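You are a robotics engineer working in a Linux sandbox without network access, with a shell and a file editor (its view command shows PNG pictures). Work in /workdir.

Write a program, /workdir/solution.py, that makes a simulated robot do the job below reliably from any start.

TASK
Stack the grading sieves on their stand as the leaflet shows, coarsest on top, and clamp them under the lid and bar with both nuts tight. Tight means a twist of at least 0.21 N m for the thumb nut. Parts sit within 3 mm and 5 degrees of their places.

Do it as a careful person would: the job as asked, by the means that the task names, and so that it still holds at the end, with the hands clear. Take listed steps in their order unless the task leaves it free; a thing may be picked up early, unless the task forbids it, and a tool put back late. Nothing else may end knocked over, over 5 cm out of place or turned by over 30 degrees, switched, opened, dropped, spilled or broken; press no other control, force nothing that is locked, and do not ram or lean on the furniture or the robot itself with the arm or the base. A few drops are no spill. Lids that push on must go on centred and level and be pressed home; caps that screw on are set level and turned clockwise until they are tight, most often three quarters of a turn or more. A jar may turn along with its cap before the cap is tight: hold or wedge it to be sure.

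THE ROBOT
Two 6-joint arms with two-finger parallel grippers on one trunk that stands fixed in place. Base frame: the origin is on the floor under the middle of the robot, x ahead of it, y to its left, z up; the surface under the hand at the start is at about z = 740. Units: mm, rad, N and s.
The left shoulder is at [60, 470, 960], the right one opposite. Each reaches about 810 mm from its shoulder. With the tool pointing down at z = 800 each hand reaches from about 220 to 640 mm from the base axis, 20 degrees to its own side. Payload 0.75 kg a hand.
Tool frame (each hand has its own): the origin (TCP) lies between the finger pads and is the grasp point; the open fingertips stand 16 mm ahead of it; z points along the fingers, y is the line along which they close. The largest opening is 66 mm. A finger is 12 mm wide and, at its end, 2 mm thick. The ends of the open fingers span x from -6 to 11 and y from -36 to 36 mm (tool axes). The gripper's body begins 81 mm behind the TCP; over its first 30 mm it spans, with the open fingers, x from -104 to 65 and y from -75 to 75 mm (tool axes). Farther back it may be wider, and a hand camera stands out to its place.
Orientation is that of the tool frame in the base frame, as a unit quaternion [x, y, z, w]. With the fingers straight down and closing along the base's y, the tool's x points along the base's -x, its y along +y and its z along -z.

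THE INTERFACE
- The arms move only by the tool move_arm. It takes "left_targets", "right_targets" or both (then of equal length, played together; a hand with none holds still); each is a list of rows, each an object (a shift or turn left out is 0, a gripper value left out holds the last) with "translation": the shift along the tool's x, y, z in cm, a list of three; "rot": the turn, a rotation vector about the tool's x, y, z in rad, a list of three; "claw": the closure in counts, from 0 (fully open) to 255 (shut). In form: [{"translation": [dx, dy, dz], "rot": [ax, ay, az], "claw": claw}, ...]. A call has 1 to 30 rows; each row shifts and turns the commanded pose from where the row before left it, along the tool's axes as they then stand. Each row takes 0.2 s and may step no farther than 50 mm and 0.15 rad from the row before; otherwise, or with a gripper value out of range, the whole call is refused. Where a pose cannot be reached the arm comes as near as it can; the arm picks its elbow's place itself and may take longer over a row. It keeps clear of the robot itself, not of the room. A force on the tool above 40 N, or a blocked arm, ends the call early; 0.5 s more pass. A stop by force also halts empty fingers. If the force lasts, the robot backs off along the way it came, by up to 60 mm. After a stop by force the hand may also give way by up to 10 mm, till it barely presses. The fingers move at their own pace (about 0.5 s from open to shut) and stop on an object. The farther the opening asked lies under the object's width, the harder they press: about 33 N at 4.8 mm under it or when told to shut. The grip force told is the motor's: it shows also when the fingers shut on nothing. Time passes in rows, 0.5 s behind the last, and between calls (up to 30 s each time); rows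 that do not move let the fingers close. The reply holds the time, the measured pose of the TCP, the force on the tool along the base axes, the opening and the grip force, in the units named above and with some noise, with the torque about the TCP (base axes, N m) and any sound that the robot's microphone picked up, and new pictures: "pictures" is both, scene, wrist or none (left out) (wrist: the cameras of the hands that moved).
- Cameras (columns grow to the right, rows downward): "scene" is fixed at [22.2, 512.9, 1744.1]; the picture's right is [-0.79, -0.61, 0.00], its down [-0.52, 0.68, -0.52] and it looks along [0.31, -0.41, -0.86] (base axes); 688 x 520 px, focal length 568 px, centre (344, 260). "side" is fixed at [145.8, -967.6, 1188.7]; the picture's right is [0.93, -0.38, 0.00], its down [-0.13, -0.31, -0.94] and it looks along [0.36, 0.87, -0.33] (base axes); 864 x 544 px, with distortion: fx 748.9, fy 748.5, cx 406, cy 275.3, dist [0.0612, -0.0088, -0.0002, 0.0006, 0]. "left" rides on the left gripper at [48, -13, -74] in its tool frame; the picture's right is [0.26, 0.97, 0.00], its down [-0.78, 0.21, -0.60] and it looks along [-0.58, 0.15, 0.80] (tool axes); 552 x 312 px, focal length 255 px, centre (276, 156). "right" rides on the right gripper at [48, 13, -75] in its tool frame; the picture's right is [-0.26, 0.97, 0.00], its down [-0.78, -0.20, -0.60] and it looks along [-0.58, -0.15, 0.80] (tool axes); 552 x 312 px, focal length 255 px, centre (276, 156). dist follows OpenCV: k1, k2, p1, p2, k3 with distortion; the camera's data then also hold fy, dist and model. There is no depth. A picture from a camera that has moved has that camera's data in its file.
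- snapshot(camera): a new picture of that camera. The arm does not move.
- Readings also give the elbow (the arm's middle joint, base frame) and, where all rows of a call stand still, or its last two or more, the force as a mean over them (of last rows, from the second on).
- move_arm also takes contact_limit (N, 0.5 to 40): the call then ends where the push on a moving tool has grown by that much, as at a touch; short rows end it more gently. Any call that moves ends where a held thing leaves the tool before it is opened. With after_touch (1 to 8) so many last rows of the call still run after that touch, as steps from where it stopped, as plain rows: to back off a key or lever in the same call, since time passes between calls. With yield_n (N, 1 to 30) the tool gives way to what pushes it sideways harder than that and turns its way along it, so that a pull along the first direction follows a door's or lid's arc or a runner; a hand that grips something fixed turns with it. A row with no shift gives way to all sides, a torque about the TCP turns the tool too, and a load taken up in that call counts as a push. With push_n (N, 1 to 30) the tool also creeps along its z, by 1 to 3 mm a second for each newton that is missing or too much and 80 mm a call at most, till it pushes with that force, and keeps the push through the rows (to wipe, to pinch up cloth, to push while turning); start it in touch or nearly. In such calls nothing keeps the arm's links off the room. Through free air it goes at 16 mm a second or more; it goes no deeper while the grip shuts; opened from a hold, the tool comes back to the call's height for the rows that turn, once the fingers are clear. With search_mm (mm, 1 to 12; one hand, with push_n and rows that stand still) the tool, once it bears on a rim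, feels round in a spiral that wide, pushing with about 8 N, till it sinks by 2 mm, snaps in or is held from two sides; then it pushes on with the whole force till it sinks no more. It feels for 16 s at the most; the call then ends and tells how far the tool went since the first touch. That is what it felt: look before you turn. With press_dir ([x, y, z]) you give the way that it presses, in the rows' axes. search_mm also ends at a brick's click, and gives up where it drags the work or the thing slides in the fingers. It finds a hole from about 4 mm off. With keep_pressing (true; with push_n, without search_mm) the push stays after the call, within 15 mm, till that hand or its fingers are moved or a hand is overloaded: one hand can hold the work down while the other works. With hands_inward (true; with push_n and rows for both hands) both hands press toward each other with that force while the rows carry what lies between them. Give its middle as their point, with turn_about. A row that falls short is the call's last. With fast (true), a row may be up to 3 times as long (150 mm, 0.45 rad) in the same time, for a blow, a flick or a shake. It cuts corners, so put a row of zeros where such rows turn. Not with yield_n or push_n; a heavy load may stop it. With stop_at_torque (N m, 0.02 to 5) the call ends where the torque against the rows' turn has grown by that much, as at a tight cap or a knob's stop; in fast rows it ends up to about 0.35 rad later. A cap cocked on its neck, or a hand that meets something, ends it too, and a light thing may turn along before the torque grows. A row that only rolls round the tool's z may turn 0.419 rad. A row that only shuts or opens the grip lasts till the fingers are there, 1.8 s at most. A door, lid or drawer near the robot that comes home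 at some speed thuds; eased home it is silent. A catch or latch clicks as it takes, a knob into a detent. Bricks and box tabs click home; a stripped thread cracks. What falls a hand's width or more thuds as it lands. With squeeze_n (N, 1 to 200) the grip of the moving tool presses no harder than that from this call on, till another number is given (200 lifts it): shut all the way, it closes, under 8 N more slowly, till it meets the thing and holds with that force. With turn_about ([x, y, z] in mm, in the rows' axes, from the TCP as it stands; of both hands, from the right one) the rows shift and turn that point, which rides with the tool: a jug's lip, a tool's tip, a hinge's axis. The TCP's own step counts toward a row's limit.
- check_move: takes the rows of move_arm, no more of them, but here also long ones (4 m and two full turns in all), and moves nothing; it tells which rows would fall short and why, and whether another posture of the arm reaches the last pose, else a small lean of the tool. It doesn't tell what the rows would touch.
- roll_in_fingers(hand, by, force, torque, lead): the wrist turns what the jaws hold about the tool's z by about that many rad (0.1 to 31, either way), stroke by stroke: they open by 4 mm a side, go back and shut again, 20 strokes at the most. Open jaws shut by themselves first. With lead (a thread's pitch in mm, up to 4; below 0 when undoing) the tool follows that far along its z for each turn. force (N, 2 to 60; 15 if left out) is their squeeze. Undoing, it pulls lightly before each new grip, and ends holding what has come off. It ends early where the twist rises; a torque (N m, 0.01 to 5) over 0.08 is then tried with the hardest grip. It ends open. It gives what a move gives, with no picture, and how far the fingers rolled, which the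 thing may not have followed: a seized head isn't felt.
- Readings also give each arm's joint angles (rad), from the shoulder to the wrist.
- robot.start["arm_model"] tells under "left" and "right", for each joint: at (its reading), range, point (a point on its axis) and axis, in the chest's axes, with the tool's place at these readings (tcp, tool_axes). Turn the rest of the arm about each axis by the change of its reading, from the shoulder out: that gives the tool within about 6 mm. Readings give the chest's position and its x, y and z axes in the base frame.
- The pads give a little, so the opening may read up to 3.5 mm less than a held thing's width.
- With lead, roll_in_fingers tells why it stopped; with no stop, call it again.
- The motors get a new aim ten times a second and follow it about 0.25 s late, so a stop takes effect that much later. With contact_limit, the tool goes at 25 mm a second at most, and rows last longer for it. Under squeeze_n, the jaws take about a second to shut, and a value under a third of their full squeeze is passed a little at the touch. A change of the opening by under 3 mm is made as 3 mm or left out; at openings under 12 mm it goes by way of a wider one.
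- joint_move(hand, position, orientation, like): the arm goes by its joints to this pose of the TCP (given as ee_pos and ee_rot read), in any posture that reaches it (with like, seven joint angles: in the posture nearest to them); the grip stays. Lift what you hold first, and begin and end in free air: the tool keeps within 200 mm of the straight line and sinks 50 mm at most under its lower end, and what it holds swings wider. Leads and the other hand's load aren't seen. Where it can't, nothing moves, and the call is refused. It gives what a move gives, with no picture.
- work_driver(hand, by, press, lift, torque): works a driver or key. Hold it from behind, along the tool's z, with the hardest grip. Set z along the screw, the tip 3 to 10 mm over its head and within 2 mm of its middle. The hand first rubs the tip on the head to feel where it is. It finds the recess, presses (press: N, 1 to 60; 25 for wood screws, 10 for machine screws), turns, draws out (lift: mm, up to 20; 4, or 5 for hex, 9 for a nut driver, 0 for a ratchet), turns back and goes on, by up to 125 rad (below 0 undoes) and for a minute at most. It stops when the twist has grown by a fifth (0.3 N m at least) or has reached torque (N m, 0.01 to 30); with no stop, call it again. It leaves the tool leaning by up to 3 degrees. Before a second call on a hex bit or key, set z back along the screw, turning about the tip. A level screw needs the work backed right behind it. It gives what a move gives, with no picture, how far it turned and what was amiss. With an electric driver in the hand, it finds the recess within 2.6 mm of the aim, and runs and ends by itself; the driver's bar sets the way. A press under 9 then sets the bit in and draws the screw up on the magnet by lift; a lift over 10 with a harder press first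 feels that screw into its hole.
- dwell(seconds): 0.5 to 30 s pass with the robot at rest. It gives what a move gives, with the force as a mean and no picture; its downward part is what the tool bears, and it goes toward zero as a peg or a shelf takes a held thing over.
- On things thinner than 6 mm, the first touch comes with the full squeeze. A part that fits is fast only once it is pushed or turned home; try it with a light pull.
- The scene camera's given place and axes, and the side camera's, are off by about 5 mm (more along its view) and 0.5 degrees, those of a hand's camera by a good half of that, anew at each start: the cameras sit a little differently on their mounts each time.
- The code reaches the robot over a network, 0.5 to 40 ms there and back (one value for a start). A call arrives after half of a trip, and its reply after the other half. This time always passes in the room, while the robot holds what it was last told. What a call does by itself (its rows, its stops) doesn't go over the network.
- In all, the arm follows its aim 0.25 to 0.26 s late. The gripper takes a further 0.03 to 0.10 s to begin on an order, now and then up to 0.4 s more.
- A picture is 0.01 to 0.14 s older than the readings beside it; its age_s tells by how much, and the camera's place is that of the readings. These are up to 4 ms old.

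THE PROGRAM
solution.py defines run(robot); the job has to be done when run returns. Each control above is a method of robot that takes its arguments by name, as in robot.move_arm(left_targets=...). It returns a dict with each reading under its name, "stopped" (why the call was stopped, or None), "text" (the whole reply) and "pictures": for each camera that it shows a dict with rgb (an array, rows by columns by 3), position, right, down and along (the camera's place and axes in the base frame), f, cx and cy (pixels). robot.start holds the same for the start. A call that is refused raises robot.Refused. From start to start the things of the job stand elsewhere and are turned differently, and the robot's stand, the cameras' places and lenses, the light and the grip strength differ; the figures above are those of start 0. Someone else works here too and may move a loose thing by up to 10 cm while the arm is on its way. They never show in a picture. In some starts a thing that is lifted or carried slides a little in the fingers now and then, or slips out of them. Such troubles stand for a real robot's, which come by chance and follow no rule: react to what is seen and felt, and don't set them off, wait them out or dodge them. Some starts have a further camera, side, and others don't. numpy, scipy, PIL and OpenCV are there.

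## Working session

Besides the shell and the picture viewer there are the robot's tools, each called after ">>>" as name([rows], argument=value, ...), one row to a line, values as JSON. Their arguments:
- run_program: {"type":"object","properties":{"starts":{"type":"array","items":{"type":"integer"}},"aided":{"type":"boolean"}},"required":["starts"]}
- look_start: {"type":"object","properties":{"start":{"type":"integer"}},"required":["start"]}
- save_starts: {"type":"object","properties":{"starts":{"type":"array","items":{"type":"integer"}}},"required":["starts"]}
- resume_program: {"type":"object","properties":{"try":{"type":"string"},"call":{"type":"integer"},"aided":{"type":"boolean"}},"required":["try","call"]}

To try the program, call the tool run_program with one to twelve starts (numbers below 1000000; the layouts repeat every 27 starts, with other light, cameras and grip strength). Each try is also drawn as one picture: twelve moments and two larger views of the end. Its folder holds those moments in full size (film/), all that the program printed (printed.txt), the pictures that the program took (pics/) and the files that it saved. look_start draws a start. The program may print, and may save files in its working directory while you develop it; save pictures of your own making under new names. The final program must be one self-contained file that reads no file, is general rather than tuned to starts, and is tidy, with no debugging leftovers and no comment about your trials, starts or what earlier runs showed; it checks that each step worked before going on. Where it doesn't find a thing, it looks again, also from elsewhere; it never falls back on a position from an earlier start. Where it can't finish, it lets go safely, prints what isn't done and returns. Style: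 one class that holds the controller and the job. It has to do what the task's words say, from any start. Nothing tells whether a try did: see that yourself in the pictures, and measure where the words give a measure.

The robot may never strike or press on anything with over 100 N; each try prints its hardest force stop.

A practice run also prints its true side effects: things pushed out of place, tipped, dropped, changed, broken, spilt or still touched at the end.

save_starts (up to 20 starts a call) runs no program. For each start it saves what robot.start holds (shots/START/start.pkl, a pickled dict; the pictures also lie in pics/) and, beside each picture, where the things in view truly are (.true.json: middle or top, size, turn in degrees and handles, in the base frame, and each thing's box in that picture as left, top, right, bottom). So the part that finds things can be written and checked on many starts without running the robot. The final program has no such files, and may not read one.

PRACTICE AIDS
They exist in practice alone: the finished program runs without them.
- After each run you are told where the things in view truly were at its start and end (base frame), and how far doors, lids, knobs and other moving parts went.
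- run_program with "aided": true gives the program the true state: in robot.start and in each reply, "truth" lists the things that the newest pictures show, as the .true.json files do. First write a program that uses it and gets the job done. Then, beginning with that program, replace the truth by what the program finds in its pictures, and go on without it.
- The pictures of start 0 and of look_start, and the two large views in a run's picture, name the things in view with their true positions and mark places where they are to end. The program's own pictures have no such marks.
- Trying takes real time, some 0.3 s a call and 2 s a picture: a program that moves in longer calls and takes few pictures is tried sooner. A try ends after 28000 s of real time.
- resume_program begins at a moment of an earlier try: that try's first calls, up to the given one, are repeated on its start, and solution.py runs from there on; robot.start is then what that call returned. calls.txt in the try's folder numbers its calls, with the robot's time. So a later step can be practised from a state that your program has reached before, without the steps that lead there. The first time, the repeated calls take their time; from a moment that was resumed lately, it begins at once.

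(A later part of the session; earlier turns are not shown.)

```bash
cd /workdir; cat tr.sh; ls runs | tail -15; ./tr.sh 026_start34 0 2000 'settle|travel|set_fingers|checkpoint' | cut -c1-190 | head -220
```

```text
#!/bin/bash
# tr.sh run [from [to [exclude-regex]]]
d=/workdir/runs/$1; [ -d $d ] || d=$(ls -d /workdir/runs/$1* | tail -1); f=$d/trace.txt
awk -v a=${2:-0} -v b=${3:-99999} '$1>=a && $1<=b {$2=""; print}' $f | grep -v -E "${4:-checkpoint|set_fingers|travel}" | sed 's/\[ /[/g; s/ \]/]/g' | cut -c1-150
023_start38
024_start23
025_start30
026_start23
026_start25
026_start29
026_start30
026_start34
026_start36
026_start39
026_start41
026_start43
026_start45
026_start46
026_start47
0  survey
46  draw_stand
46  shift orange left
46  take orange plan(left lean 0 strain 0.0)
51  sight orange [423.4 252.5 744.9] d[-0.2 1.6 4.9] t0.1 y-0.0 m0.45 s0.33 err[-5.6 1.5 -0.6] T8/95.0
51  sight orange [421.8 249.4 746.7] d[-1.9 -1.5 1.1] t8.1 y0.2 m0.64 s0.45 err[-7. -3.6 1.1] T8/95.0
53  sight orange [424.1 250.5 747.1] d[2.3 1. 7.1] t0.2 y0.1 m0.41 s0.29 err[-4.9 -0.6 1.6] T8/95.0
53  sight orange [422.1 250. 745.2] d[0.3 0.5 -1.5] t9.0 y0.1 m0.58 s0.41 err[-6.9 -3.3 -0.4] T8/95.0
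53  grasp orange plan(left lean 0 strain 0.0) 45
60  sight orange [419. 249.1 789.2] d[-2.6 -0.9 0.9] t9.3 y-0.0 m0.61 s0.23 err[-7.2 -3.2 -0.5] T8/99.0
60  held [3.2 47. 27.2] [-0.6 -0.2 0.1] w 2.1
60  set_down [426. 340. 748.]
62  sight orange [425.2 340.4 795.7] d[0. 0.1 0.1] t0.4 y0.1 m0.59 s0.23 err[-5.8 -2.5 0.2] T1/99.0
62  sight orange [425.2 340.4 795.7] d[0. 0. 0.1] t0.5 y0.1 m0.59 s0.23 err[-5.8 -2.5 0.2] T1/99.0
62  held [3.2 47.1 27.1] [-0.3 -0.2 0.1] w 2.1
64  let_go
67  sight orange [426.7 340.4 748.2] d[0. -0.9 0.2] t0.1 y-0.2 m0.65 s0.44 err[-6.3 -2.6 0.7] T0/99.0
67  sight orange [426.9 340.5 748.] d[0.2 -0.7 0.4] t1.0 y-0.2 m0.68 s0.46 err[-6.3 -2.6 0.5] T0/99.0
67  shift pan left
67  take pan plan(left lean 0 strain 0.0)
70  sight pan [439.9 -13.3 745.3] d[0.3 -1.1 5.3] t0.1 y-150.0 m0.46 s0.30 err[-6.1 -2.3 -0.2] T7/-109.0
70  sight pan [440.2 -11.8 745.2] d[0.6 0.3 -0.5] t6.5 y-150.1 m0.86 s0.52 err[-5.9 0.8 -0.4] T7/-109.0
72  sight pan NONE
72  sight pan [440.4 -11.6 743.8] d[0.2 0.2 -1.4] t6.6 y-150.1 m0.83 s0.52 err[-5.6 1.1 -1.8] T7/-109.0
72  grasp pan plan(left lean 0 strain 0.0) 45
80  sight pan [441.1 -8.1 785.2] d[1.3 2.2 -0.2] t6.2 y-149.8 m0.65 s0.27 err[-5.8 0.5 -2.4] T7/-105.0
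80  held [1.9 46.4 28.7] [0.3 -0.6 -0.1] w 0.9
80  set_down [528. 412. 748.]
83  sight pan [526.4 414.4 796.3] d[-0.5 -0.7 -1.1] t0.5 y0.2 m0.50 s0.21 err[-6.6 -3.7 3.8] T2/45.0
83  sight pan [526.4 415.3 792.5] d[-0.5 0.1 -4.9] t1.1 y0.2 m0.69 s0.32 err[-6.4 -2.8 -0.] T2/45.0
83  held [2.4 46.5 33.6] [0.2 0.1 -0.1] w 0.9
85  let_go
88  sight pan [527. 413. 748.1] d[-0.6 -0.8 0.1] t0.2 y0.4 m0.78 s0.45 err[-7.1 -3. 0.6] T0/45.0
88  sight pan [527. 413.1 748.1] d[-0.6 -0.7 0.6] t0.5 y0.4 m0.77 s0.44 err[-7. -3. 0.6] T0/45.0
88  shift bar left
88  take bar plan(right lean 0 strain 0.0)
93  sight bar [421.7 -181.3 754.5] d[2.3 -0.5 -0.5] t0.0 y88.4 m1.00 s0.67 err[-4.3 -0.3 -0.5] T0/-92.0
93  sight bar [421.6 -181.2 754.5] d[2.1 -0.4 -0.4] t1.0 y88.4 m1.00 s0.67 err[-4.3 -0.2 -0.5] T0/-92.0
95  sight bar [421.2 -180.6 753.6] d[-0.5 0.7 -1.4] t0.0 y88.5 m1.00 s0.70 err[-4.8 0.4 -1.4] T0/-92.0
95  sight bar [421.2 -180.8 753.7] d[-0.6 0.6 -0.8] t0.4 y88.4 m1.00 s0.70 err[-4.8 0.2 -1.3] T0/-92.0
95  grasp bar plan(right lean 0 strain 0.0) 45
101  sight bar [421.2 -182.4 797.3] d[0.6 -1.1 -0.2] t0.3 y88.1 m1.00 s0.40 err[-3.8 0.6 -1.7] T0/-92.0
101  held [-16. -0.6 17.7] [0.1 -0.5 -0.1] w 25.3
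101  set_down [450. -62. 748.]
103  sight bar [447.7 -60.9 795.3] d[0.1 0. 0.1] t0.1 y-30.2 m0.98 s0.39 err[-7.3 2.1 -1.7] T1/150.0
103  sight bar [448.6 -61.5 795.1] d[1. -0.6 -0.1] t0.4 y-30.3 m1.00 s0.41 err[-6.4 1.5 -1.9] T1/150.0
103  held [-16.1 -0.5 17.6] [0.1 -0.4 -0.1] w 25.3
105  let_go
108  sight bar [450.8 -60. 747.1] d[1. 0. -7.9] t0.0 y-29.9 m1.00 s0.69 err[-6.2 1. -0.9] T0/150.0
108  sight bar [451.4 -60.5 746.6] d[1.6 -0.5 1.4] t0.3 y-29.9 m1.00 s0.69 err[-5.5 0.5 -1.4] T0/150.0
108  shift bar left
108  take bar plan(left lean 20 strain 4.2)
113  sight bar [448.1 -61.7 746.8] d[-2.7 -1.7 -8.2] t0.0 y-30.0 m1.00 s0.70 err[-8.9 -0.7 -1.2] T0/150.0
113  sight bar [449.7 -62.5 745.7] d[-1.1 -2.5 -1.4] t0.1 y-30.0 m1.00 s0.70 err[-7.3 -1.5 -2.3] T0/150.0
115  sight bar [449.5 -62.2 744.3] d[1.4 -0.4 -10.7] t0.0 y-30.0 m1.00 s0.72 err[-7.5 -1.1 -3.7] T0/150.0
115  sight bar [450.2 -62.5 744.] d[2.1 -0.8 -2.9] t0.2 y-30.0 m1.00 s0.72 err[-6.8 -1.5 -4.] T0/150.0
115  grasp bar plan(left lean 20 strain 4.2) 45
122  sight bar [450. -62.5 785.3] d[0.5 -0.1 -1.9] t1.0 y-30.4 m0.90 s0.36 err[-6.1 -1.5 -4.7] T0/150.0
122  held [-9.7 -0. 26.6] [0.6 19.6 0.7] w 25.3
122  set_down [444. 460. 748.]
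125  sight bar [442.8 460.3 797.8] d[0.1 -0.3 -0.2] t0.7 y29.3 m0.43 s0.19 err[-6.2 -1.6 -1.2] T4/-150.0
125  sight bar [441.1 459.5 797.6] d[-1.5 -1.2 -0.3] t3.1 y30.2 m1.00 s0.42 err[-7.6 -2.4 -1.4] T4/-150.0
125  held [-7.8 -0.3 26.3] [0.3 22.4 0.3] w 25.3
129  let_go
132  sight bar [445.4 459.2 747.3] d[-0.4 0.3 -7.7] t0.1 y30.2 m1.00 s0.68 err[-7.6 -1.8 -0.7] T0/-150.0
132  sight bar [445.1 459. 746.8] d[-0.7 0.2 0.1] t0.6 y30.1 m1.00 s0.68 err[-8. -2. -1.2] T0/-150.0
132  shift lid left
132  take lid plan(right lean 42 strain 6.4)
137  sight lid [730.1 -292.5 742.3] d[1.4 0. 2.3] t0.0 y15.0 m0.42 s0.33 err[-5.9 0.5 -4.2] T8/27.0
137  sight lid [728.3 -292.3 744.5] d[-0.3 0.2 -2.2] t8.1 y15.1 m0.80 s0.65 err[-5.9 0.6 -2.1] T8/27.0
139  sight lid NONE
139  sight lid [728. -292.7 743.4] d[-0.3 -0.3 -1.2] t8.0 y15.1 m0.68 s0.50 err[-6.2 0.2 -3.3] T8/27.0
139  grasp lid plan(right lean 42 strain 6.4) 45
144  STOPPED stopped in row 5 (right hand): the held thing left the tool; the commanded pose is now the measured one
144  !! grasp RuntimeError('the lid slipped out of the fingers')
144  recover
147  find lid
150  locate lid [724.7 -294.6 781.9] -> True
150  draw_stand
150  shift lid left
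150  take lid plan(right lean 48 strain 10.8)
153  sight lid [738.5 -291.1 740.5] d[0.5 -0.1 0.5] t0.1 y15.0 m0.48 s0.38 err[-6.5 1.9 -5.] T7/24.0
153  sight lid [736.9 -291.3 742.4] d[-1.1 -0.4 -1.3] t6.7 y15.1 m0.67 s0.56 err[-6.6 1.6 -3.1] T7/24.0
155  sight lid NONE
155  sight lid [736.8 -292.4 742.3] d[-0.2 -1. -0.1] t6.7 y15.1 m0.53 s0.43 err[-6.8 0.6 -3.3] T7/24.0
155  grasp lid plan(right lean 48 strain 10.8) 45
161  sight lid [734.8 -293.1 780.6] d[0.5 -0.5 -0.4] t7.2 y15.2 m0.57 s0.32 err[-6.6 0.9 -3.] T8/24.0
161  held [15.5 -0.6 21.1] [-0.3 47.9 -0.5] w 26.6
161  set_down [444. 76. 740.]
164  sight lid NONE
164  sight lid [440.9 77.7 779.9] d[0.1 -0.1 -6.2] t1.1 y15.1 m0.70 s0.39 err[-5.9 -0.2 -2.6] T1/24.0
164  held [20.1 -0.7 25.3] [-0.2 48.6 -0.6] w 26.4
167  let_go
170  sight lid [441.4 75.9 737.7] d[-0. 0.1 -2.3] t0.3 y15.4 m0.70 s0.52 err[-5.6 -0.1 -2.8] T0/24.0
170  sight lid [441.4 75.9 737.7] d[0. 0.1 0.1] t0.4 y15.4 m0.70 s0.52 err[-5.6 -0. -2.8] T0/24.0
170  shift lid left
170  take lid plan(left lean 0 strain 0.0)
175  sight lid [440.4 74.5 737.9] d[-1. -1.4 -2.1] t0.2 y15.4 m1.00 s0.73 err[-6.6 -1.5 -2.6] T0/24.0
175  sight lid [440.5 74.5 737.7] d[-0.9 -1.4 -0.1] t0.7 y15.4 m1.00 s0.73 err[-6.6 -1.5 -2.8] T0/24.0
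177  sight lid [441. 74.3 737.6] d[0.6 -0.2 -2.4] t0.3 y15.4 m1.00 s0.66 err[-6. -1.7 -2.9] T0/24.0
177  sight lid [441.1 74.4 737.5] d[0.6 -0.1 -0.4] t0.9 y15.4 m1.00 s0.65 err[-6.1 -1.7 -3.] T0/24.0
177  grasp lid plan(left lean 0 strain 0.0) 45
185  sight lid [441.2 72.5 779.8] d[0.5 -0.2 -0.1] t0.8 y15.3 m1.00 s0.40 err[-6.9 -1.6 -2.7] T0/24.0
185  held [-0.3 -0.4 28.1] [0.1 -1. -0.2] w 26.4
185  set_down [564. 646. 740.]
188  sight lid [563.7 647.6 786.9] d[-0. -0. 0.] t0.4 y-75.2 m1.00 s0.39 err[-6.3 -1.5 -1.6] T1/-67.0
188  sight lid [563.7 647.5 786.8] d[-0. -0. 0.] t0.4 y-75.2 m1.00 s0.39 err[-6.3 -1.5 -1.7] T1/-67.0
188  held [-0.3 -0.4 28.] [0.1 -1. -0.2] w 26.4
190  let_go
193  sight lid [563.6 644.9 739.8] d[1.1 -0.1 -0.2] t0.4 y-75.1 m0.96 s0.65 err[-5.5 -1. -0.7] T0/-67.0
193  sight lid [563.6 644.9 739.8] d[1.1 -0.1 1.1] t1.1 y-75.1 m0.97 s0.66 err[-5.5 -0.9 -0.7] T0/-67.0
193  shift second nut left
193  take second nut plan(left lean 0 strain 0.5)
196  sight second nut [384.9 157. 741.6] d[-0.4 -0.8 1.6] t0.0 y0.0 m0.88 s0.88 err[-7.1 -2. 1.6] T0/-4.0
196  sight second nut [384.4 158.2 742.] d[-0.9 0.4 2.3] t5.1 y-0.1 m0.89 s0.89 err[-7.4 -1.5 2.] T0/-4.0
198  sight second nut [384.5 157.5 740.8] d[-0.4 0.5 0.8] t0.0 y0.0 m0.89 s0.89 err[-7.5 -1.5 0.8] T0/-4.0
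198  sight second nut [384.1 157.5 740.9] d[-0.7 0.5 -0.7] t1.9 y-0.0 m0.85 s0.85 err[-7.6 -1.5 0.9] T0/-4.0
198  grasp second nut plan(left lean 0 strain 0.5) 45
208  sight second nut [385.7 156.7 782.4] d[1.3 -0.8 -1.] t3.2 y-0.1 m0.86 s0.58 err[-6.8 -1.2 -0.6] T3/-3.0
208  held [-0.6 -0.8 21.7] [0.8 -3. -0.1] w 30.2
208  set_down [510. 298. 748.]
210  sight second nut [511.4 300.8 796.4] d[-0. -0. -0.] t0.4 y0.3 m0.75 s0.51 err[-6.7 -2.2 -0.6] T4/-3.0
210  sight second nut [510.9 300.6 796.8] d[-0.5 -0.2 0.4] t2.5 y0.3 m0.81 s0.55 err[-6.8 -2.2 -0.2] T4/-3.0
210  held [-0.6 -0.8 21.7] [0.8 -3. -0.1] w 30.0
212  let_go
215  sight second nut [510.7 297.5 749.4] d[-0.3 -0.3 1.4] t0.0 y0.1 m0.85 s0.85 err[-7.3 -2.5 1.4] T0/-3.0
215  sight second nut [510.3 297.9 749.5] d[-0.8 0. 2.4] t3.3 y0.1 m0.86 s0.86 err[-7.3 -2.4 1.5] T0/-3.0
215  shift first nut left
215  take first nut plan(left lean -10 strain 1.5)
218  sight first nut [518.9 115.9 738.9] d[1.1 1.2 -1.1] t0.0 y-135.0 m0.90 s0.90 err[-6.1 -0.1 -1.1] T0/109.0
218  sight first nut [519. 116.8 739.1] d[1.2 2.1 -0.7] t3.6 y-135.1 m0.90 s0.90 err[-6.1 0.3 -0.9] T0/109.0
220  sight first nut [518.3 115.8 738.4] d[-0.6 -0.1 -1.6] t0.0 y-135.0 m0.82 s0.82 err[-6.7 -0.2 -1.6] T0/109.0
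220  sight first nut [518.3 116.9 739.] d[-0.6 1. 0.1] t4.2 y-135.1 m0.91 s0.91 err[-6.7 0.3 -1.] T0/109.0
220  grasp first nut plan(left lean -10 strain 1.5) 45
229  sight first nut [518.2 117.3 784.6] d[0.4 1.3 0.7] t1.3 y-135.0 m0.90 s0.60 err[-5.9 0.2 -0.4] T0/109.0
229  held [-1.3 -0.6 17.6] [-0.1 -9.1 0.1] w 30.0
229  set_down [636. 448. 748.]
232  sight first nut [632.7 450.3 795.9] d[-0. 0. -0.1] t0.2 y105.1 m0.69 s0.48 err[-5.3 -1.8 0.9] T1/-11.0
232  sight first nut [632.7 450.4 795.7] d[-0.1 0.2 -0.3] t1.0 y105.1 m0.80 s0.55 err[-5.4 -1.7 0.7] T1/-11.0
232  held [-1.3 -0.6 17.7] [-0.1 -9.1 0.1] w 30.0
234  let_go
237  sight first nut [640.2 450. 748.6] d[-0. 1.4 0.6] t0.0 y105.2 m0.85 s0.85 err[-5.8 -2. 0.6] T0/-11.0
237  sight first nut [639.9 452.7 747.2] d[-0.3 4.1 -0.9] t9.3 y105.5 m0.89 s0.89 err[-6.1 -0.6 -0.9] T0/-11.0
237  see_stand left
240  sight stand [639.9 112.2 739.6] d[0.2 -0.8 -0.3] t0.4 y82.2 m0.93 s0.88 err[-6.4 -1.3 0.1] T0/-98.0
240  pull
250  see_stand left
253  sight stand [520.5 121.1 738.] d[-2. 16.8 -2.] t0.1 y17.5 m0.88 s0.81 err[-6.4 -2.2 -1.5] T0/-162.0
253  see_stand left
256  sight stand [519.8 121.2 737.3] d[-0.7 0.2 -0.7] t0.2 y17.7 m0.90 s0.84 err[-6.8 -2. -2.2] T0/-162.0
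256  pull
265  see_stand left
268  sight stand [511.3 124. 738.5] d[0.8 2. -1.5] t0.1 y13.3 m0.89 s0.83 err[-5.4 -2.1 -1.] T0/-167.0
268  see_stand left
271  sight stand [511. 124.8 737.] d[-0.3 0.8 -1.4] t0.2 y13.3 m0.91 s0.85 err[-5.6 -1.4 -2.5] T0/-167.0
271  pull
280  see_stand left
283  sight stand [511.9 124.4 737.8] d[0.7 2.1 -2.2] t0.1 y13.3 m0.91 s0.86 err[-4.9 -1.7 -1.7] T0/-166.0
283  see_stand left
286  sight stand [511.1 124.2 738.2] d[-0.8 -0.1 0.4] t0.2 y13.3 m0.88 s0.82 err[-5.6 -1.9 -1.3] T0/-166.0
286  pull
295  see_stand left
298  sight stand [511. 124.3 737.2] d[-1. 2. -2.8] t0.1 y13.5 m0.90 s0.84 err[-5.8 -1.8 -2.3] T0/-166.0
298  see_stand left
301  sight stand [512. 124.2 738.5] d[1.1 -0.1 1.3] t0.1 y13.6 m0.89 s0.83 err[-4.8 -1.8 -1.] T0/-166.0
301  pull
310  see_stand left
313  sight stand [510.7 124.2 738.] d[0. 1.9 -2.] t0.1 y13.4 m0.88 s0.83 err[-6. -1.8 -1.5] T0/-166.0
313  see_stand left
316  sight stand [510.3 124.5 737.1] d[-0.5 0.3 -0.9] t0.2 y13.5 m0.88 s0.82 err[-6.4 -1.7 -2.4] T0/-166.0
316  pull
325  see_stand left
328  sight stand [510.3 123.5 738.7] d[-0.4 1.4 -1.3] t0.1 y13.2 m0.91 s0.85 err[-5.6 -2.5 -0.8] T0/-167.0
328  see_stand left
331  sight stand [510.3 123.9 738.4] d[0. 0.4 -0.3] t0.1 y13.3 m0.90 s0.84 err[-5.5 -2.2 -1.1] T0/-167.0
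331  pull
340  see_stand left
343  sight stand [510.2 124. 738.2] d[-0.1 2.1 -1.8] t0.1 y13.1 m0.92 s0.86 err[-5.6 -1.9 -1.3] T0/-167.0
343  see_stand left
346  sight stand [510. 124.6 738.2] d[-0.1 0.6 -0.] t0.1 y13.2 m0.92 s0.87 err[-5.8 -1.5 -1.3] T0/-167.0
346  pull
355  see_stand left
358  sight stand [509.9 123.8 738.6] d[0.3 1.7 -1.4] t0.1 y13.1 m0.88 s0.83 err[-5.9 -2.2 -0.9] T0/-167.0
358  !! draw_stand RuntimeError('the stand does not come within reach')
358  recover
359  draw_stand
359  see_stand left
362  sight stand [509.5 124.7 737.8] d[-0.5 0.9 -0.8] t0.1 y13.2 m0.88 s0.82 err[-6.4 -1.5 -1.7] T0/-167.0
362  pull
371  see_stand left
374  sight stand [509.9 123.8 738.4] d[-0.5 1.7 -1.6] t0.1 y13.1 m0.90 s0.84 err[-5.9 -2.2 -1.1] T0/-167.0
374  see_stand left
377  sight stand [509.7 124.1 738.3] d[-0.2 0.2 -0.1] t0.1 y13.2 m0.92 s0.86 err[-6.1 -2.1 -1.2] T0/-167.0
377  pull
386  see_stand left
389  sight stand [509.5 124.1 738.1] d[-0.5 2. -1.9] t0.2 y13.0 m0.92 s0.87 err[-5.2 -2. -1.4] T0/-167.0
389  see_stand left
392  sight stand [509.5 124.3 738.1] d[0.1 0.3 -0.1] t0.2 y13.1 m0.90 s0.84 err[-5.1 -1.9 -1.4] T0/-167.0
392  pull
401  see_stand left
404  sight stand [509.6 124.4 738.2] d[0. 2.3 -1.8] t0.1 y13.3 m0.87 s0.81 err[-5.2 -1.8 -1.3] T0/-167.0
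404  see_stand left
407  sight stand [509.7 124.5 737.9] d[0.1 0.2 -0.4] t0.2 y13.4 m0.90 s0.84 err[-5. -1.7 -1.6] T0/-167.0
407  pull
418  see_stand left
421  sight stand [509.3 124.2 738.2] d[-0.8 1.7 -1.8] t0.1 y13.1 m0.92 s0.87 err[-5.6 -1.8 -1.3] T0/-167.0
421  see_stand left
424  sight stand [508.7 124.3 737.7] d[-0.5 0.1 -0.5] t0.2 y12.9 m0.89 s0.83 err[-5.9 -1.9 -1.8] T0/-167.0
424  pull
433  see_stand left
436  sight stand [502.9 126. 738.2] d[1. 0.4 -1.8] t0.1 y10.2 m0.89 s0.83 err[-5. -2.1 -1.3] T0/-170.0
436  see_stand left
439  sight stand [502.6 126.3 737.9] d[-0.3 0.3 -0.2] t0.1 y10.2 m0.92 s0.87 err[-5.2 -1.8 -1.6] T0/-170.0
439  pull
450  see_stand left
453  sight stand [499.9 127.1 738.8] d[0.1 1. -1.2] t0.1 y8.7 m0.89 s0.83 err[-4.9 -1.9 -0.7] T0/-171.0
453  see_stand left
456  sight stand [499.3 126.6 738.3] d[-0.5 -0.5 -0.5] t0.2 y8.7 m0.88 s0.83 err[-5.4 -2.5 -1.2] T0/-171.0
456  pull
465  see_stand left
```

```bash
cd /workdir; ./tr.sh 026_start34 237 300 'xxx' | cut -c1-190 | head -90; ./tr.sh 026_start34 465 2000 'settle|travel|set_fingers|checkpoint|see_stand| sight (pan|purple|blue|green|yellow|orange|red)|held' | head -170; ls runs/026_start34; cat sv.py
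```

```text
237  sight first nut [640.2 450. 748.6] d[-0. 1.4 0.6] t0.0 y105.2 m0.85 s0.85 err[-5.8 -2. 0.6] T0/-11.0
237  sight first nut [639.9 452.7 747.2] d[-0.3 4.1 -0.9] t9.3 y105.5 m0.89 s0.89 err[-6.1 -0.6 -0.9] T0/-11.0
237  checkpoint shift real 553
237  see_stand left
238  set_fingers left 66 -> 65.90
239  travel left [485.7 208. 928.] miss [0. -0.3 2.]
240  sight stand [639.9 112.2 739.6] d[0.2 -0.8 -0.3] t0.4 y82.2 m0.93 s0.88 err[-6.4 -1.3 0.1] T0/-98.0
240  pull
241  set_fingers left 52 -> 52.10
242  travel left [588.2 71.4 812.7] miss [1.3 0.1 3.3]
243  settle True 1 miss [1.9 -0.8 2.8] [-0. -0.1 -0.1] F [-9.5 6.9 3.9]
244  settle True 0 miss [2.3 -0.5 2.9] [-0. -0.3 0.] F [-11.8 9.4 3.8]
245  set_fingers left 0 -> 6.70
249  set_fingers left 52 -> 52.10
250  checkpoint pull real 571
250  see_stand left
251  set_fingers left 66 -> 65.90
252  travel left [434.4 175.9 929.8] miss [1.3 -3.1 0.2]
253  sight stand [520.5 121.1 738.] d[-2. 16.8 -2.] t0.1 y17.5 m0.88 s0.81 err[-6.4 -2.2 -1.5] T0/-162.0
253  see_stand left
254  set_fingers left 66 -> 65.90
255  travel left [434.4 186.2 930.] miss [-2.2 1.8 -0.]
256  sight stand [519.8 121.2 737.3] d[-0.7 0.2 -0.7] t0.2 y17.7 m0.90 s0.84 err[-6.8 -2. -2.2] T0/-162.0
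256  pull
257  set_fingers left 52 -> 52.10
258  travel left [413.1 133.5 813.8] miss [1. 0.9 2.2]
259  settle True 1 miss [0.5 0.1 1.] [0.2 -0.1 -0.1] F [-5.2 3.2 4.3]
260  settle True 0 miss [0.8 -0.7 1.3] [0.1 -0. 0.1] F [-5.9 4.2 5.1]
261  set_fingers left 0 -> 6.10
264  set_fingers left 52 -> 52.10
265  checkpoint pull real 590
265  see_stand left
266  set_fingers left 66 -> 65.90
267  travel left [425.5 191.1 928.9] miss [-2.2 -1.7 1.1]
268  sight stand [511.3 124. 738.5] d[0.8 2. -1.5] t0.1 y13.3 m0.89 s0.83 err[-5.4 -2.1 -1.] T0/-167.0
268  see_stand left
269  set_fingers left 66 -> 65.90
270  travel left [425.4 191.9 928.2] miss [-1.9 -0.5 1.8]
271  sight stand [511. 124.8 737.] d[-0.3 0.8 -1.4] t0.2 y13.3 m0.91 s0.85 err[-5.6 -1.4 -2.5] T0/-167.0
271  pull
272  set_fingers left 52 -> 52.10
273  travel left [404. 144.3 815.3] miss [-0. -0.9 0.7]
274  settle True 1 miss [0.2 1.2 -0.2] [0.1 0.4 0.4] F [-4.1 4.5 3.1]
275  settle True 0 miss [0.1 -0.3 0.9] [0. 0. 0.2] F [-5.7 6. 4.3]
276  set_fingers left 0 -> 6.30
279  set_fingers left 52 -> 52.20
280  checkpoint pull real 609
280  see_stand left
281  set_fingers left 66 -> 65.90
282  travel left [424.1 190.5 927.5] miss [-0.5 -0.7 2.5]
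283  sight stand [511.9 124.4 737.8] d[0.7 2.1 -2.2] t0.1 y13.3 m0.91 s0.86 err[-4.9 -1.7 -1.7] T0/-166.0
283  see_stand left
284  set_fingers left 66 -> 65.90
285  travel left [424. 190. 929.1] miss [-0.3 1.8 0.9]
286  sight stand [511.1 124.2 738.2] d[-0.8 -0.1 0.4] t0.2 y13.3 m0.88 s0.82 err[-5.6 -1.9 -1.3] T0/-166.0
286  pull
287  set_fingers left 52 -> 52.10
288  travel left [405.1 143.2 816.8] miss [-1. -0.4 -0.8]
289  settle True 1 miss [0.7 1. 2.3] [-0. 0.2 0.1] F [-4.9 4.8 3.8]
290  settle True 0 miss [1.1 -0.3 2.3] [0.2 -0.1 0.1] F [-5.1 5.1 3.5]
291  set_fingers left 0 -> 6.10
294  set_fingers left 52 -> 51.90
295  checkpoint pull real 631
295  see_stand left
296  set_fingers left 66 -> 65.90
297  travel left [421.8 189.9 927.5] miss [2.8 -0.4 2.5]
298  sight stand [511. 124.3 737.2] d[-1. 2. -2.8] t0.1 y13.5 m0.90 s0.84 err[-5.8 -1.8 -2.3] T0/-166.0
298  see_stand left
299  set_fingers left 66 -> 65.90
300  travel left [421.4 191.4 926.6] miss [2.1 -0. 3.4]
468  sight stand [499.1 126.8 737.7] d[-8.2 4.2 -2.3] t0.1 y9.1 m0.88 s0.82 err[-5.6 -2.2 -1.9] T0/-171.0
471  sight stand [499.6 127.1 738.1] d[0.4 0.3 0.5] t0.2 y9.1 m0.88 s0.83 err[-5.1 -1.9 -1.4] T0/-171.0
471  pull
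483  sight stand [499. 126.4 738.9] d[-8.9 3.8 -1.1] t0.2 y9.6 m0.85 s0.79 err[-5.7 -1.8 -0.6] T0/-170.0
483  !! draw_stand RuntimeError('the stand does not come within reach')
483  recover
484  draw_stand
487  sight stand [498.8 126. 738.1] d[-0.3 -0.4 -0.8] t0.2 y9.5 m0.90 s0.84 err[-5.9 -2. -1.4] T0/-170.0
487  pull
500  sight stand [498.2 126.1 737.4] d[-10.2 4.4 -2.6] t0.1 y9.9 m0.89 s0.82 err[-5.6 -2.1 -2.1] T0/-170.0
503  sight stand [499.1 126.1 738.2] d[0.9 0. 0.8] t0.1 y10.1 m0.91 s0.85 err[-4.7 -2. -1.3] T0/-170.0
503  pull
515  sight stand [498.3 126.5 737.6] d[-9.8 4.7 -2.4] t0.2 y10.3 m0.87 s0.81 err[-5.4 -1.8 -1.9] T0/-170.0
518  sight stand [497.7 126.1 737.3] d[-0.6 -0.4 -0.3] t0.3 y10.1 m0.92 s0.86 err[-5.9 -2.2 -2.2] T0/-170.0
518  pull
532  sight stand [498.8 126.2 738.4] d[-8.1 4.1 -1.6] t0.1 y10.5 m0.90 s0.84 err[-5. -1.9 -1.1] T0/-169.0
535  sight stand [497.7 125.6 738.2] d[-1. -0.6 -0.2] t0.2 y10.4 m0.90 s0.84 err[-5.9 -2.6 -1.3] T0/-169.0
535  pull
547  sight stand [497.8 125.8 737.8] d[-8.1 4.4 -2.2] t0.2 y10.7 m0.91 s0.84 err[-5.8 -1.2 -1.7] T0/-169.0
550  sight stand [497.9 125.5 738.2] d[0.1 -0.3 0.4] t0.2 y10.8 m0.89 s0.83 err[-5.6 -1.6 -1.3] T0/-169.0
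550  pull
562  sight stand [498.1 125.4 738.5] d[-6.8 4. -1.5] t0.1 y11.0 m0.90 s0.84 err[-4.7 -1.7 -1.] T0/-169.0
565  sight stand [497.7 125.2 738.7] d[-0.5 -0.1 0.1] t0.2 y10.9 m0.90 s0.85 err[-5.1 -2. -0.8] T0/-169.0
565  pull
577  sight stand [497.4 124.7 737.2] d[-8.4 4. -2.8] t0.1 y11.8 m0.90 s0.83 err[-5.3 -1.3 -2.3] T0/-168.0
580  sight stand [497.4 124.4 737.9] d[-0.1 -0.3 0.7] t0.2 y11.8 m0.91 s0.85 err[-5.3 -1.8 -1.6] T0/-168.0
580  pull
592  sight stand [497. 122.5 738.3] d[-8. 3.2 -1.7] t0.1 y13.1 m0.89 s0.83 err[-5.9 -1.6 -1.2] T0/-167.0
595  sight stand [497.3 123. 738.2] d[0.4 0.5 -0.1] t0.1 y13.0 m0.93 s0.87 err[-5.4 -1.1 -1.3] T0/-167.0
595  pull
608  sight stand [486.4 140.1 738.6] d[-2.3 3.6 -1.4] t0.3 y25.6 m0.92 s0.80 err[-6.4 -1.4 -0.9] T0/-155.0
608  !! draw_stand RuntimeError('the stand does not come within reach')
608  recover
609  draw_stand
612  sight stand [486.6 141. 738.2] d[0.2 0.9 -0.3] t0.4 y25.6 m0.91 s0.78 err[-6. -0.8 -1.3] T0/-155.0
612  pull
624  sight stand [487.1 139.7 739.5] d[-1.2 0.5 -0.5] t0.2 y25.6 m0.88 s0.76 err[-4.7 -1.7 -0.] T0/-155.0
627  sight stand [487. 140. 739.1] d[-0.1 0.3 -0.3] t0.3 y25.6 m0.90 s0.78 err[-4.7 -1.5 -0.4] T0/-155.0
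627  pull
639  sight stand [486.5 139.5 739.1] d[-2.4 1. -0.9] t0.2 y25.6 m0.91 s0.79 err[-5.2 -1.9 -0.4] T0/-155.0
642  sight stand [486.8 139.6 739.] d[0.3 0.2 -0.1] t0.4 y25.6 m0.90 s0.78 err[-4.7 -1.9 -0.5] T0/-155.0
642  pull
654  sight stand [486.3 139.6 739.2] d[-2.1 1.2 -0.8] t0.3 y25.8 m0.88 s0.76 err[-5.5 -1.9 -0.3] T0/-155.0
657  sight stand [486.6 139.5 739.3] d[0.3 -0.1 0.2] t0.4 y25.6 m0.89 s0.77 err[-5.1 -2.2 -0.2] T0/-155.0
657  pull
671  sight stand [485.9 140. 738.8] d[-2.8 1.3 -1.2] t0.3 y25.8 m0.88 s0.77 err[-5.8 -1.5 -0.7] T0/-155.0
674  sight stand [486.2 139.9 738.4] d[0.3 -0.1 -0.4] t0.3 y25.6 m0.91 s0.79 err[-5.5 -1.6 -1.1] T0/-155.0
674  pull
687  sight stand [475.4 156.3 738.8] d[-1.6 2.8 -1.2] t0.2 y37.8 m0.93 s0.80 err[-5.3 -1. -0.7] T0/-142.0
687  mount pan
687  see_support pan plan(left lean 0 strain 1.8)
692  sight stand [475.1 158.5 738.7] d[-0.3 2.2 -0.2] t0.2 y37.8 m0.57 s0.32 err[-5.8 1.1 -0.8] T0/-142.0
692  take pan plan(left lean 0 strain 1.8)
697  grasp pan plan(left lean 0 strain 1.8) 45
706  bring pan
711  nest pan [0. 0. 0.]
720  misfit pan 4.3 [-0.5 0.9 0.] [1.1 -2.9 2.1]
727  misfit pan 1.0 [0. 0.4 0.] [-1.2 -0.5 0.4]
727  let_go
730  misfit pan 0.5 [-0.1 -0.1 0.] [-0.8 -0.8 0.3]
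731  mount purple
731  see_support purple plan(left lean 0 strain 1.0)
736  take purple plan(left lean 0 strain 1.0)
741  grasp purple plan(left lean 0 strain 1.0) 45
752  bring purple
756  nest purple [0. 0. 0.]
761  misfit purple -1.1 [-0. 0.1 0.] [0.6 -1.1 -1.3]
761  sway left [-0.4 1.7 -0.]
762  let_go
765  misfit purple -0.4 [-0. 0. 0.] [0.3 -1.1 -0.4]
766  mount blue
766  shift blue left
766  take blue plan(right lean 0 strain 0.0)
773  grasp blue plan(right lean 0 strain 0.0) 45
779  set_down [504. -62. 748.]
783  let_go
786  see_support blue plan(left lean -30 strain 6.4)
793  take blue plan(left lean -30 strain 6.4)
798  grasp blue plan(left lean -30 strain 6.4) 45
805  bring blue
810  nest blue [0. 0. 0.]
816  misfit blue -0.3 [-0.1 0.1 0.] [0.4 0.2 -0.5]
816  sway left [-0.6 2.1 -0.]
817  let_go
820  misfit blue -2.0 [0.1 -0. 0.] [1.1 -1.7 -2.1]
821  mount green
821  see_support green plan(left lean 0 strain 0.9)
826  take green plan(left lean 0 strain 0.9)
831  grasp green plan(left lean 0 strain 0.9) 45
839  bring green
843  nest green [0. 0. 0.]
846  misfit green 0.3 [-0.1 0. 0.] [0.3 -0.9 0.1]
846  sway left [-0.8 2.4 -0.]
847  let_go
850  misfit green -0.4 [-0. -0.1 0.] [-0.1 -0.8 -0.5]
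851  mount yellow
851  shift yellow left
851  take yellow plan(right lean 30 strain 1.8)
858  grasp yellow plan(right lean 30 strain 1.8) 45
865  set_down [522. 28. 740.]
872  let_go
875  see_support yellow plan(left lean 30 strain 2.4)
882  take yellow plan(left lean 30 strain 2.4)
887  grasp yellow plan(left lean 30 strain 2.4) 45
896  bring yellow
900  nest yellow [0. 0. 0.]
904  misfit yellow 0.4 [-0.3 0.1 0.] [-0.4 -0.4 -0.]
904  sway left [1.3 2.5 -0.]
905  let_go
908  misfit yellow 0.3 [-0.1 -0. 0.] [-0.6 -0.1 0.2]
909  mount orange
909  see_support orange plan(left lean 0 strain 0.0)
914  take orange plan(left lean 0 strain 0.0)
920  grasp orange plan(left lean 0 strain 0.0) 45
926  bring orange
931  nest orange [0. 0. 0.]
935  misfit orange 0.8 [-0.2 -0.1 0.] [1.4 -1.1 0.4]
935  sway left [-1.7 2.9 -0.]
936  let_go
939  misfit orange 0.3 [-0.1 -0.1 0.] [0.5 -0.7 0.2]
940  mount red
940  see_support red plan(left lean 0 strain 0.0)
945  take red plan(left lean 0 strain 0.0)
950  grasp red plan(left lean 0 strain 0.0) 45
958  bring red
962  nest red [0. 0. 0.]
966  misfit red -1.3 [-0.3 -0.1 0.] [0.6 0.3 -1.8]
966  sway left [-1.1 2.6 -0.]
967  let_go
970  misfit red -1.5 [-0. -0.1 0.] [-0.9 2. -1.6]
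971  mount lid
971  see_support lid plan(left lean 0 strain 0.0)
975  sight studs [473.4 153.9 738.5] d[1.3 0.6 -1.] t0.0 y37.8 m0.88 s0.88 err[-7.5 -3. -1.] T0/-142.0
975  sight studs [473.4 153.9 738.4] d[1.3 0.6 -1.] t0.0 y37.8 m0.88 s0.88 err[-7.5 -3. -1.1] T0/-142.0
975  sight studs [473.4 153.9 738.5] d[1.3 0.6 -0.9] t0.0 y37.8 m0.88 s0.88 err[-7.5 -3. -1.] T0/-142.0
975  sight studs [473.5 154. 738.4] d[-1.8 -1.8 -1.] t0.0 y37.8 m0.88 s0.88 err[-7.5 -3. -1.1] T0/-142.0
975  sight studs [473.6 154.1 738.2] d[-1.7 -1.7 -1.2] t0.0 y37.8 m0.89 s0.89 err[-7.3 -2.9 -1.3] T0/-142.0
975  sight studs [473.6 154.2 738.3] d[-1.7 -1.7 -1.1] t0.0 y37.8 m0.91 s0.91 err[-7.3 -2.8 -1.2] T0/-142.0
979  take lid plan(left lean 0 strain 0.0)
982  sight lid [563.5 645.1 740.] d[-0.1 0.2 -0.] t0.3 y-75.1 m0.96 s0.75 err[-5.6 -0.9 -0.5] T0/-67.0
982  sight lid [563.5 645. 739.8] d[-0.1 0.1 -0.] t0.9 y-75.1 m0.96 s0.75 err[-5.6 -0.8 -0.7] T0/-67.0
984  sight lid [563.2 645. 739.1] d[-0.2 -0.1 -0.9] t0.4 y-75.1 m0.97 s0.64 err[-5.8 -1. -1.4] T0/-67.0
984  sight lid [563.3 644.9 739.] d[-0.2 -0.2 -1.] t1.0 y-75.1 m0.97 s0.64 err[-5.8 -0.9 -1.5] T0/-67.0
984  grasp lid plan(left lean 0 strain 0.0) 45
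991  sight lid [562.4 644.7 783.5] d[-0.4 0. 0.1] t0.8 y-75.3 m0.98 s0.41 err[-5.7 -1.1 0.] T0/-67.0
991  bring lid
993  sight lid NONE
993  sight lid [421.4 221. 937.7] d[-0.4 0. -6.8] t0.9 y38.0 m1.00 s0.43 err[-5.4 -2. -0.8] T1/47.0
995  nest lid [0. 0. 0.]
996  sight lid [474.2 154.8 922.6] d[0. 0. -0.1] t0.5 y37.9 m1.00 s0.43 err[-5.8 -2.3 -2.9] T0/47.0
996  sight lid [474.2 154.9 922.6] d[0. 0. -0.1] t0.4 y37.9 m1.00 s0.43 err[-5.8 -2.2 -2.9] T0/47.0
998  sight lid [475.2 152.9 916.3] d[-0. -0. 0.] t0.4 y37.8 m1.00 s0.43 err[-5.9 -2.1 -2.2] T1/46.0
998  sight lid [475.2 152.9 916.3] d[-0. -0. 0.] t0.4 y37.8 m1.00 s0.43 err[-5.9 -2.1 -2.2] T1/46.0
998  misfit lid 3.8 [-0.2 0. 0.] [0.8 -1.3 3.5]
1000  sight lid [476.6 151.6 924.5] d[0. 0. -0.] t0.0 y37.6 m1.00 s0.43 err[-6.4 -3.4 -2.] T1/46.0
1000  sight lid [476.6 151.6 924.5] d[0. 0. -0.1] t0.0 y37.6 m1.00 s0.43 err[-6.4 -3.3 -2.] T1/46.0
1003  sight lid [476.9 153.8 912.] d[0.1 0.1 0.] t0.4 y38.0 m1.00 s0.43 err[-6.2 -2.3 -2.5] T0/47.0
1003  sight lid [476.9 153.8 912.] d[0.1 0.1 0.] t0.6 y38.0 m1.00 s0.43 err[-6.2 -2.3 -2.5] T0/47.0
1003  misfit lid -0.6 [-0.2 -0.1 0.] [2.5 -0.4 -0.9]
1003  sway left [-2.3 0.9 -0.]
1004  sway left [-0.8 -0.2 -0.]
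1005  let_go
1008  sight lid [473. 155.8 912.2] d[-0.8 -0.3 -0.5] t0.2 y38.0 m1.00 s0.68 err[-7. -3.3 -2.3] T0/47.0
1008  sight lid [473.1 155.8 912.2] d[-0.8 -0.3 -0.5] t0.5 y38.0 m1.00 s0.69 err[-7. -3.3 -2.4] T0/47.0
1008  misfit lid -0.5 [-0.1 -0.1 0.] [-1.4 1.6 -0.7]
1008  centre_lid lid plan(left lean 0 strain 0.0)
1008  grasp lid plan(left lean 0 strain 0.0) 0
1017  sight lid [474. 154.7 913.2] d[0.2 -0.1 -0.7] t0.8 y38.0 m1.00 s0.42 err[-6.1 -3.3 -1.3] T0/47.0
1017  let_go
1020  sight lid [474. 155. 912.5] d[-0. 0.3 -0.8] t0.2 y38.0 m1.00 s0.68 err[-6. -3. -2.] T0/47.0
__pycache__
calls.txt
film
film.png
job.py
log.pkl
pics
printed.txt
sights.pkl
solution.py
state_1021.pkl
state_1042.pkl
state_1051.pkl
state_1073.pkl
state_108.pkl
state_1085.pkl
state_1162.pkl
state_132.pkl
state_170.pkl
state_193.pkl
state_215.pkl
state_237.pkl
state_250.pkl
state_265.pkl
state_280.pkl
state_295.pkl
state_310.pkl
state_325.pkl
state_340.pkl
state_355.pkl
state_371.pkl
state_386.pkl
state_401.pkl
state_418.pkl
state_433.pkl
state_450.pkl
state_46.pkl
state_465.pkl
state_480.pkl
state_497.pkl
state_512.pkl
state_529.pkl
state_544.pkl
state_559.pkl
state_574.pkl
state_589.pkl
state_605.pkl
state_621.pkl
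state_636.pkl
state_651.pkl
state_668.pkl
state_67.pkl
state_684.pkl
state_687.pkl
state_711.pkl
state_731.pkl
state_756.pkl
state_766.pkl
state_786.pkl
state_810.pkl
state_821.pkl
state_843.pkl
state_851.pkl
state_875.pkl
state_88.pkl
state_900.pkl
state_909.pkl
state_931.pkl
state_940.pkl
state_962.pkl
state_971.pkl
state_995.pkl
trace.txt
"show sights: python sv.py run zoom half call[:name] ...   cyan = guess, magenta = result"
from vt import *
import pickle, zlib
def sights(run):
    f=open(rec.folder(run)+'/sights.pkl','rb'); S=[]
    while True:
        try: S.append(pickle.load(f))
        except EOFError: return S
def first_call(run): return int(open(rec.folder(run)+'/trace.txt').readline().split()[0])
def kindpart(name,kind): return SimpleNamespace(name=name,kind=kind)
def rebuild(run,L,s,v=None):
    n,name,kind,eye,axes,free,guess,res=s
    i=n-first_call(run)
    while not L[i][2].get('pictures'): i-=1
    cam=min(L[i][2]['pictures'],key=lambda c:np.linalg.norm(L[i][2]['pictures'][c]['position']-eye))
    if v is None:
        v=V(L[0][2] if 'left' in L[0][2]['pictures'] and 'right' in L[0][2]['pictures'] else tools.load(0))
    if 'left_width' in L[i][2]: v.now=L[i][2]
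    w=v.develop(L[i][2],cam); w.eye,w.axes=eye,axes; w.free=np.frombuffer(zlib.decompress(free),'u1').reshape(w.free.shape); w.truth=L[i][2].get('truth',[]); w.raw=L[i][2]['pictures'][cam]['rgb']
    return v,w
def show(v,w,part,poses,k,half,text='',gain=1.0):
    im=np.clip(up(w.raw,k)*gain,0,255).astype('u1'); c,_=cv2.findContours(up(w.free,k,cv2.INTER_NEAREST),cv2.RETR_LIST,cv2.CHAIN_APPROX_NONE); cv2.drawContours(im,c,-1,(255,255,0),1)
    for p,col in zip(poses,[(0,255,255),(255,0,255),(0,255,0)]):
        if p is not None: overlay(v,w,part,SimpleNamespace(place=p[0],axes=p[1]),im,k,col)
    if half:
        u=v.project(w,poses[0][0]+8*UP)[0]; u=np.clip(u,half,np.array([552,312])-half).astype(int); im=im[(u[1]-half)*k:(u[1]+half)*k,(u[0]-half)*k:(u[0]+half)*k]
    return label(im.copy(),text)
if __name__=='__main__':
    run,k,half=sys.argv[1],int(sys.argv[2]),int(sys.argv[3]); L=rec.read(run); S=sights(run); ims=[]
    import os
    for a in sys.argv[4:]:
        n,_,name=a.partition(':')
        for s in [s for s in S if s[0]==int(n) and name in s[1]][-1:]:
            if 1:
                v,w=rebuild(run,L,s); ims.append(show(v,w,kindpart(*s[1:3]),s[6:8],k,half,f'{n} {s[1]}',float(os.environ.get('GAIN',1))))
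    save('a',grid(ims,max(1,min(len(ims),(1700 if half else 2300)//ims[0].shape[1]))))
```

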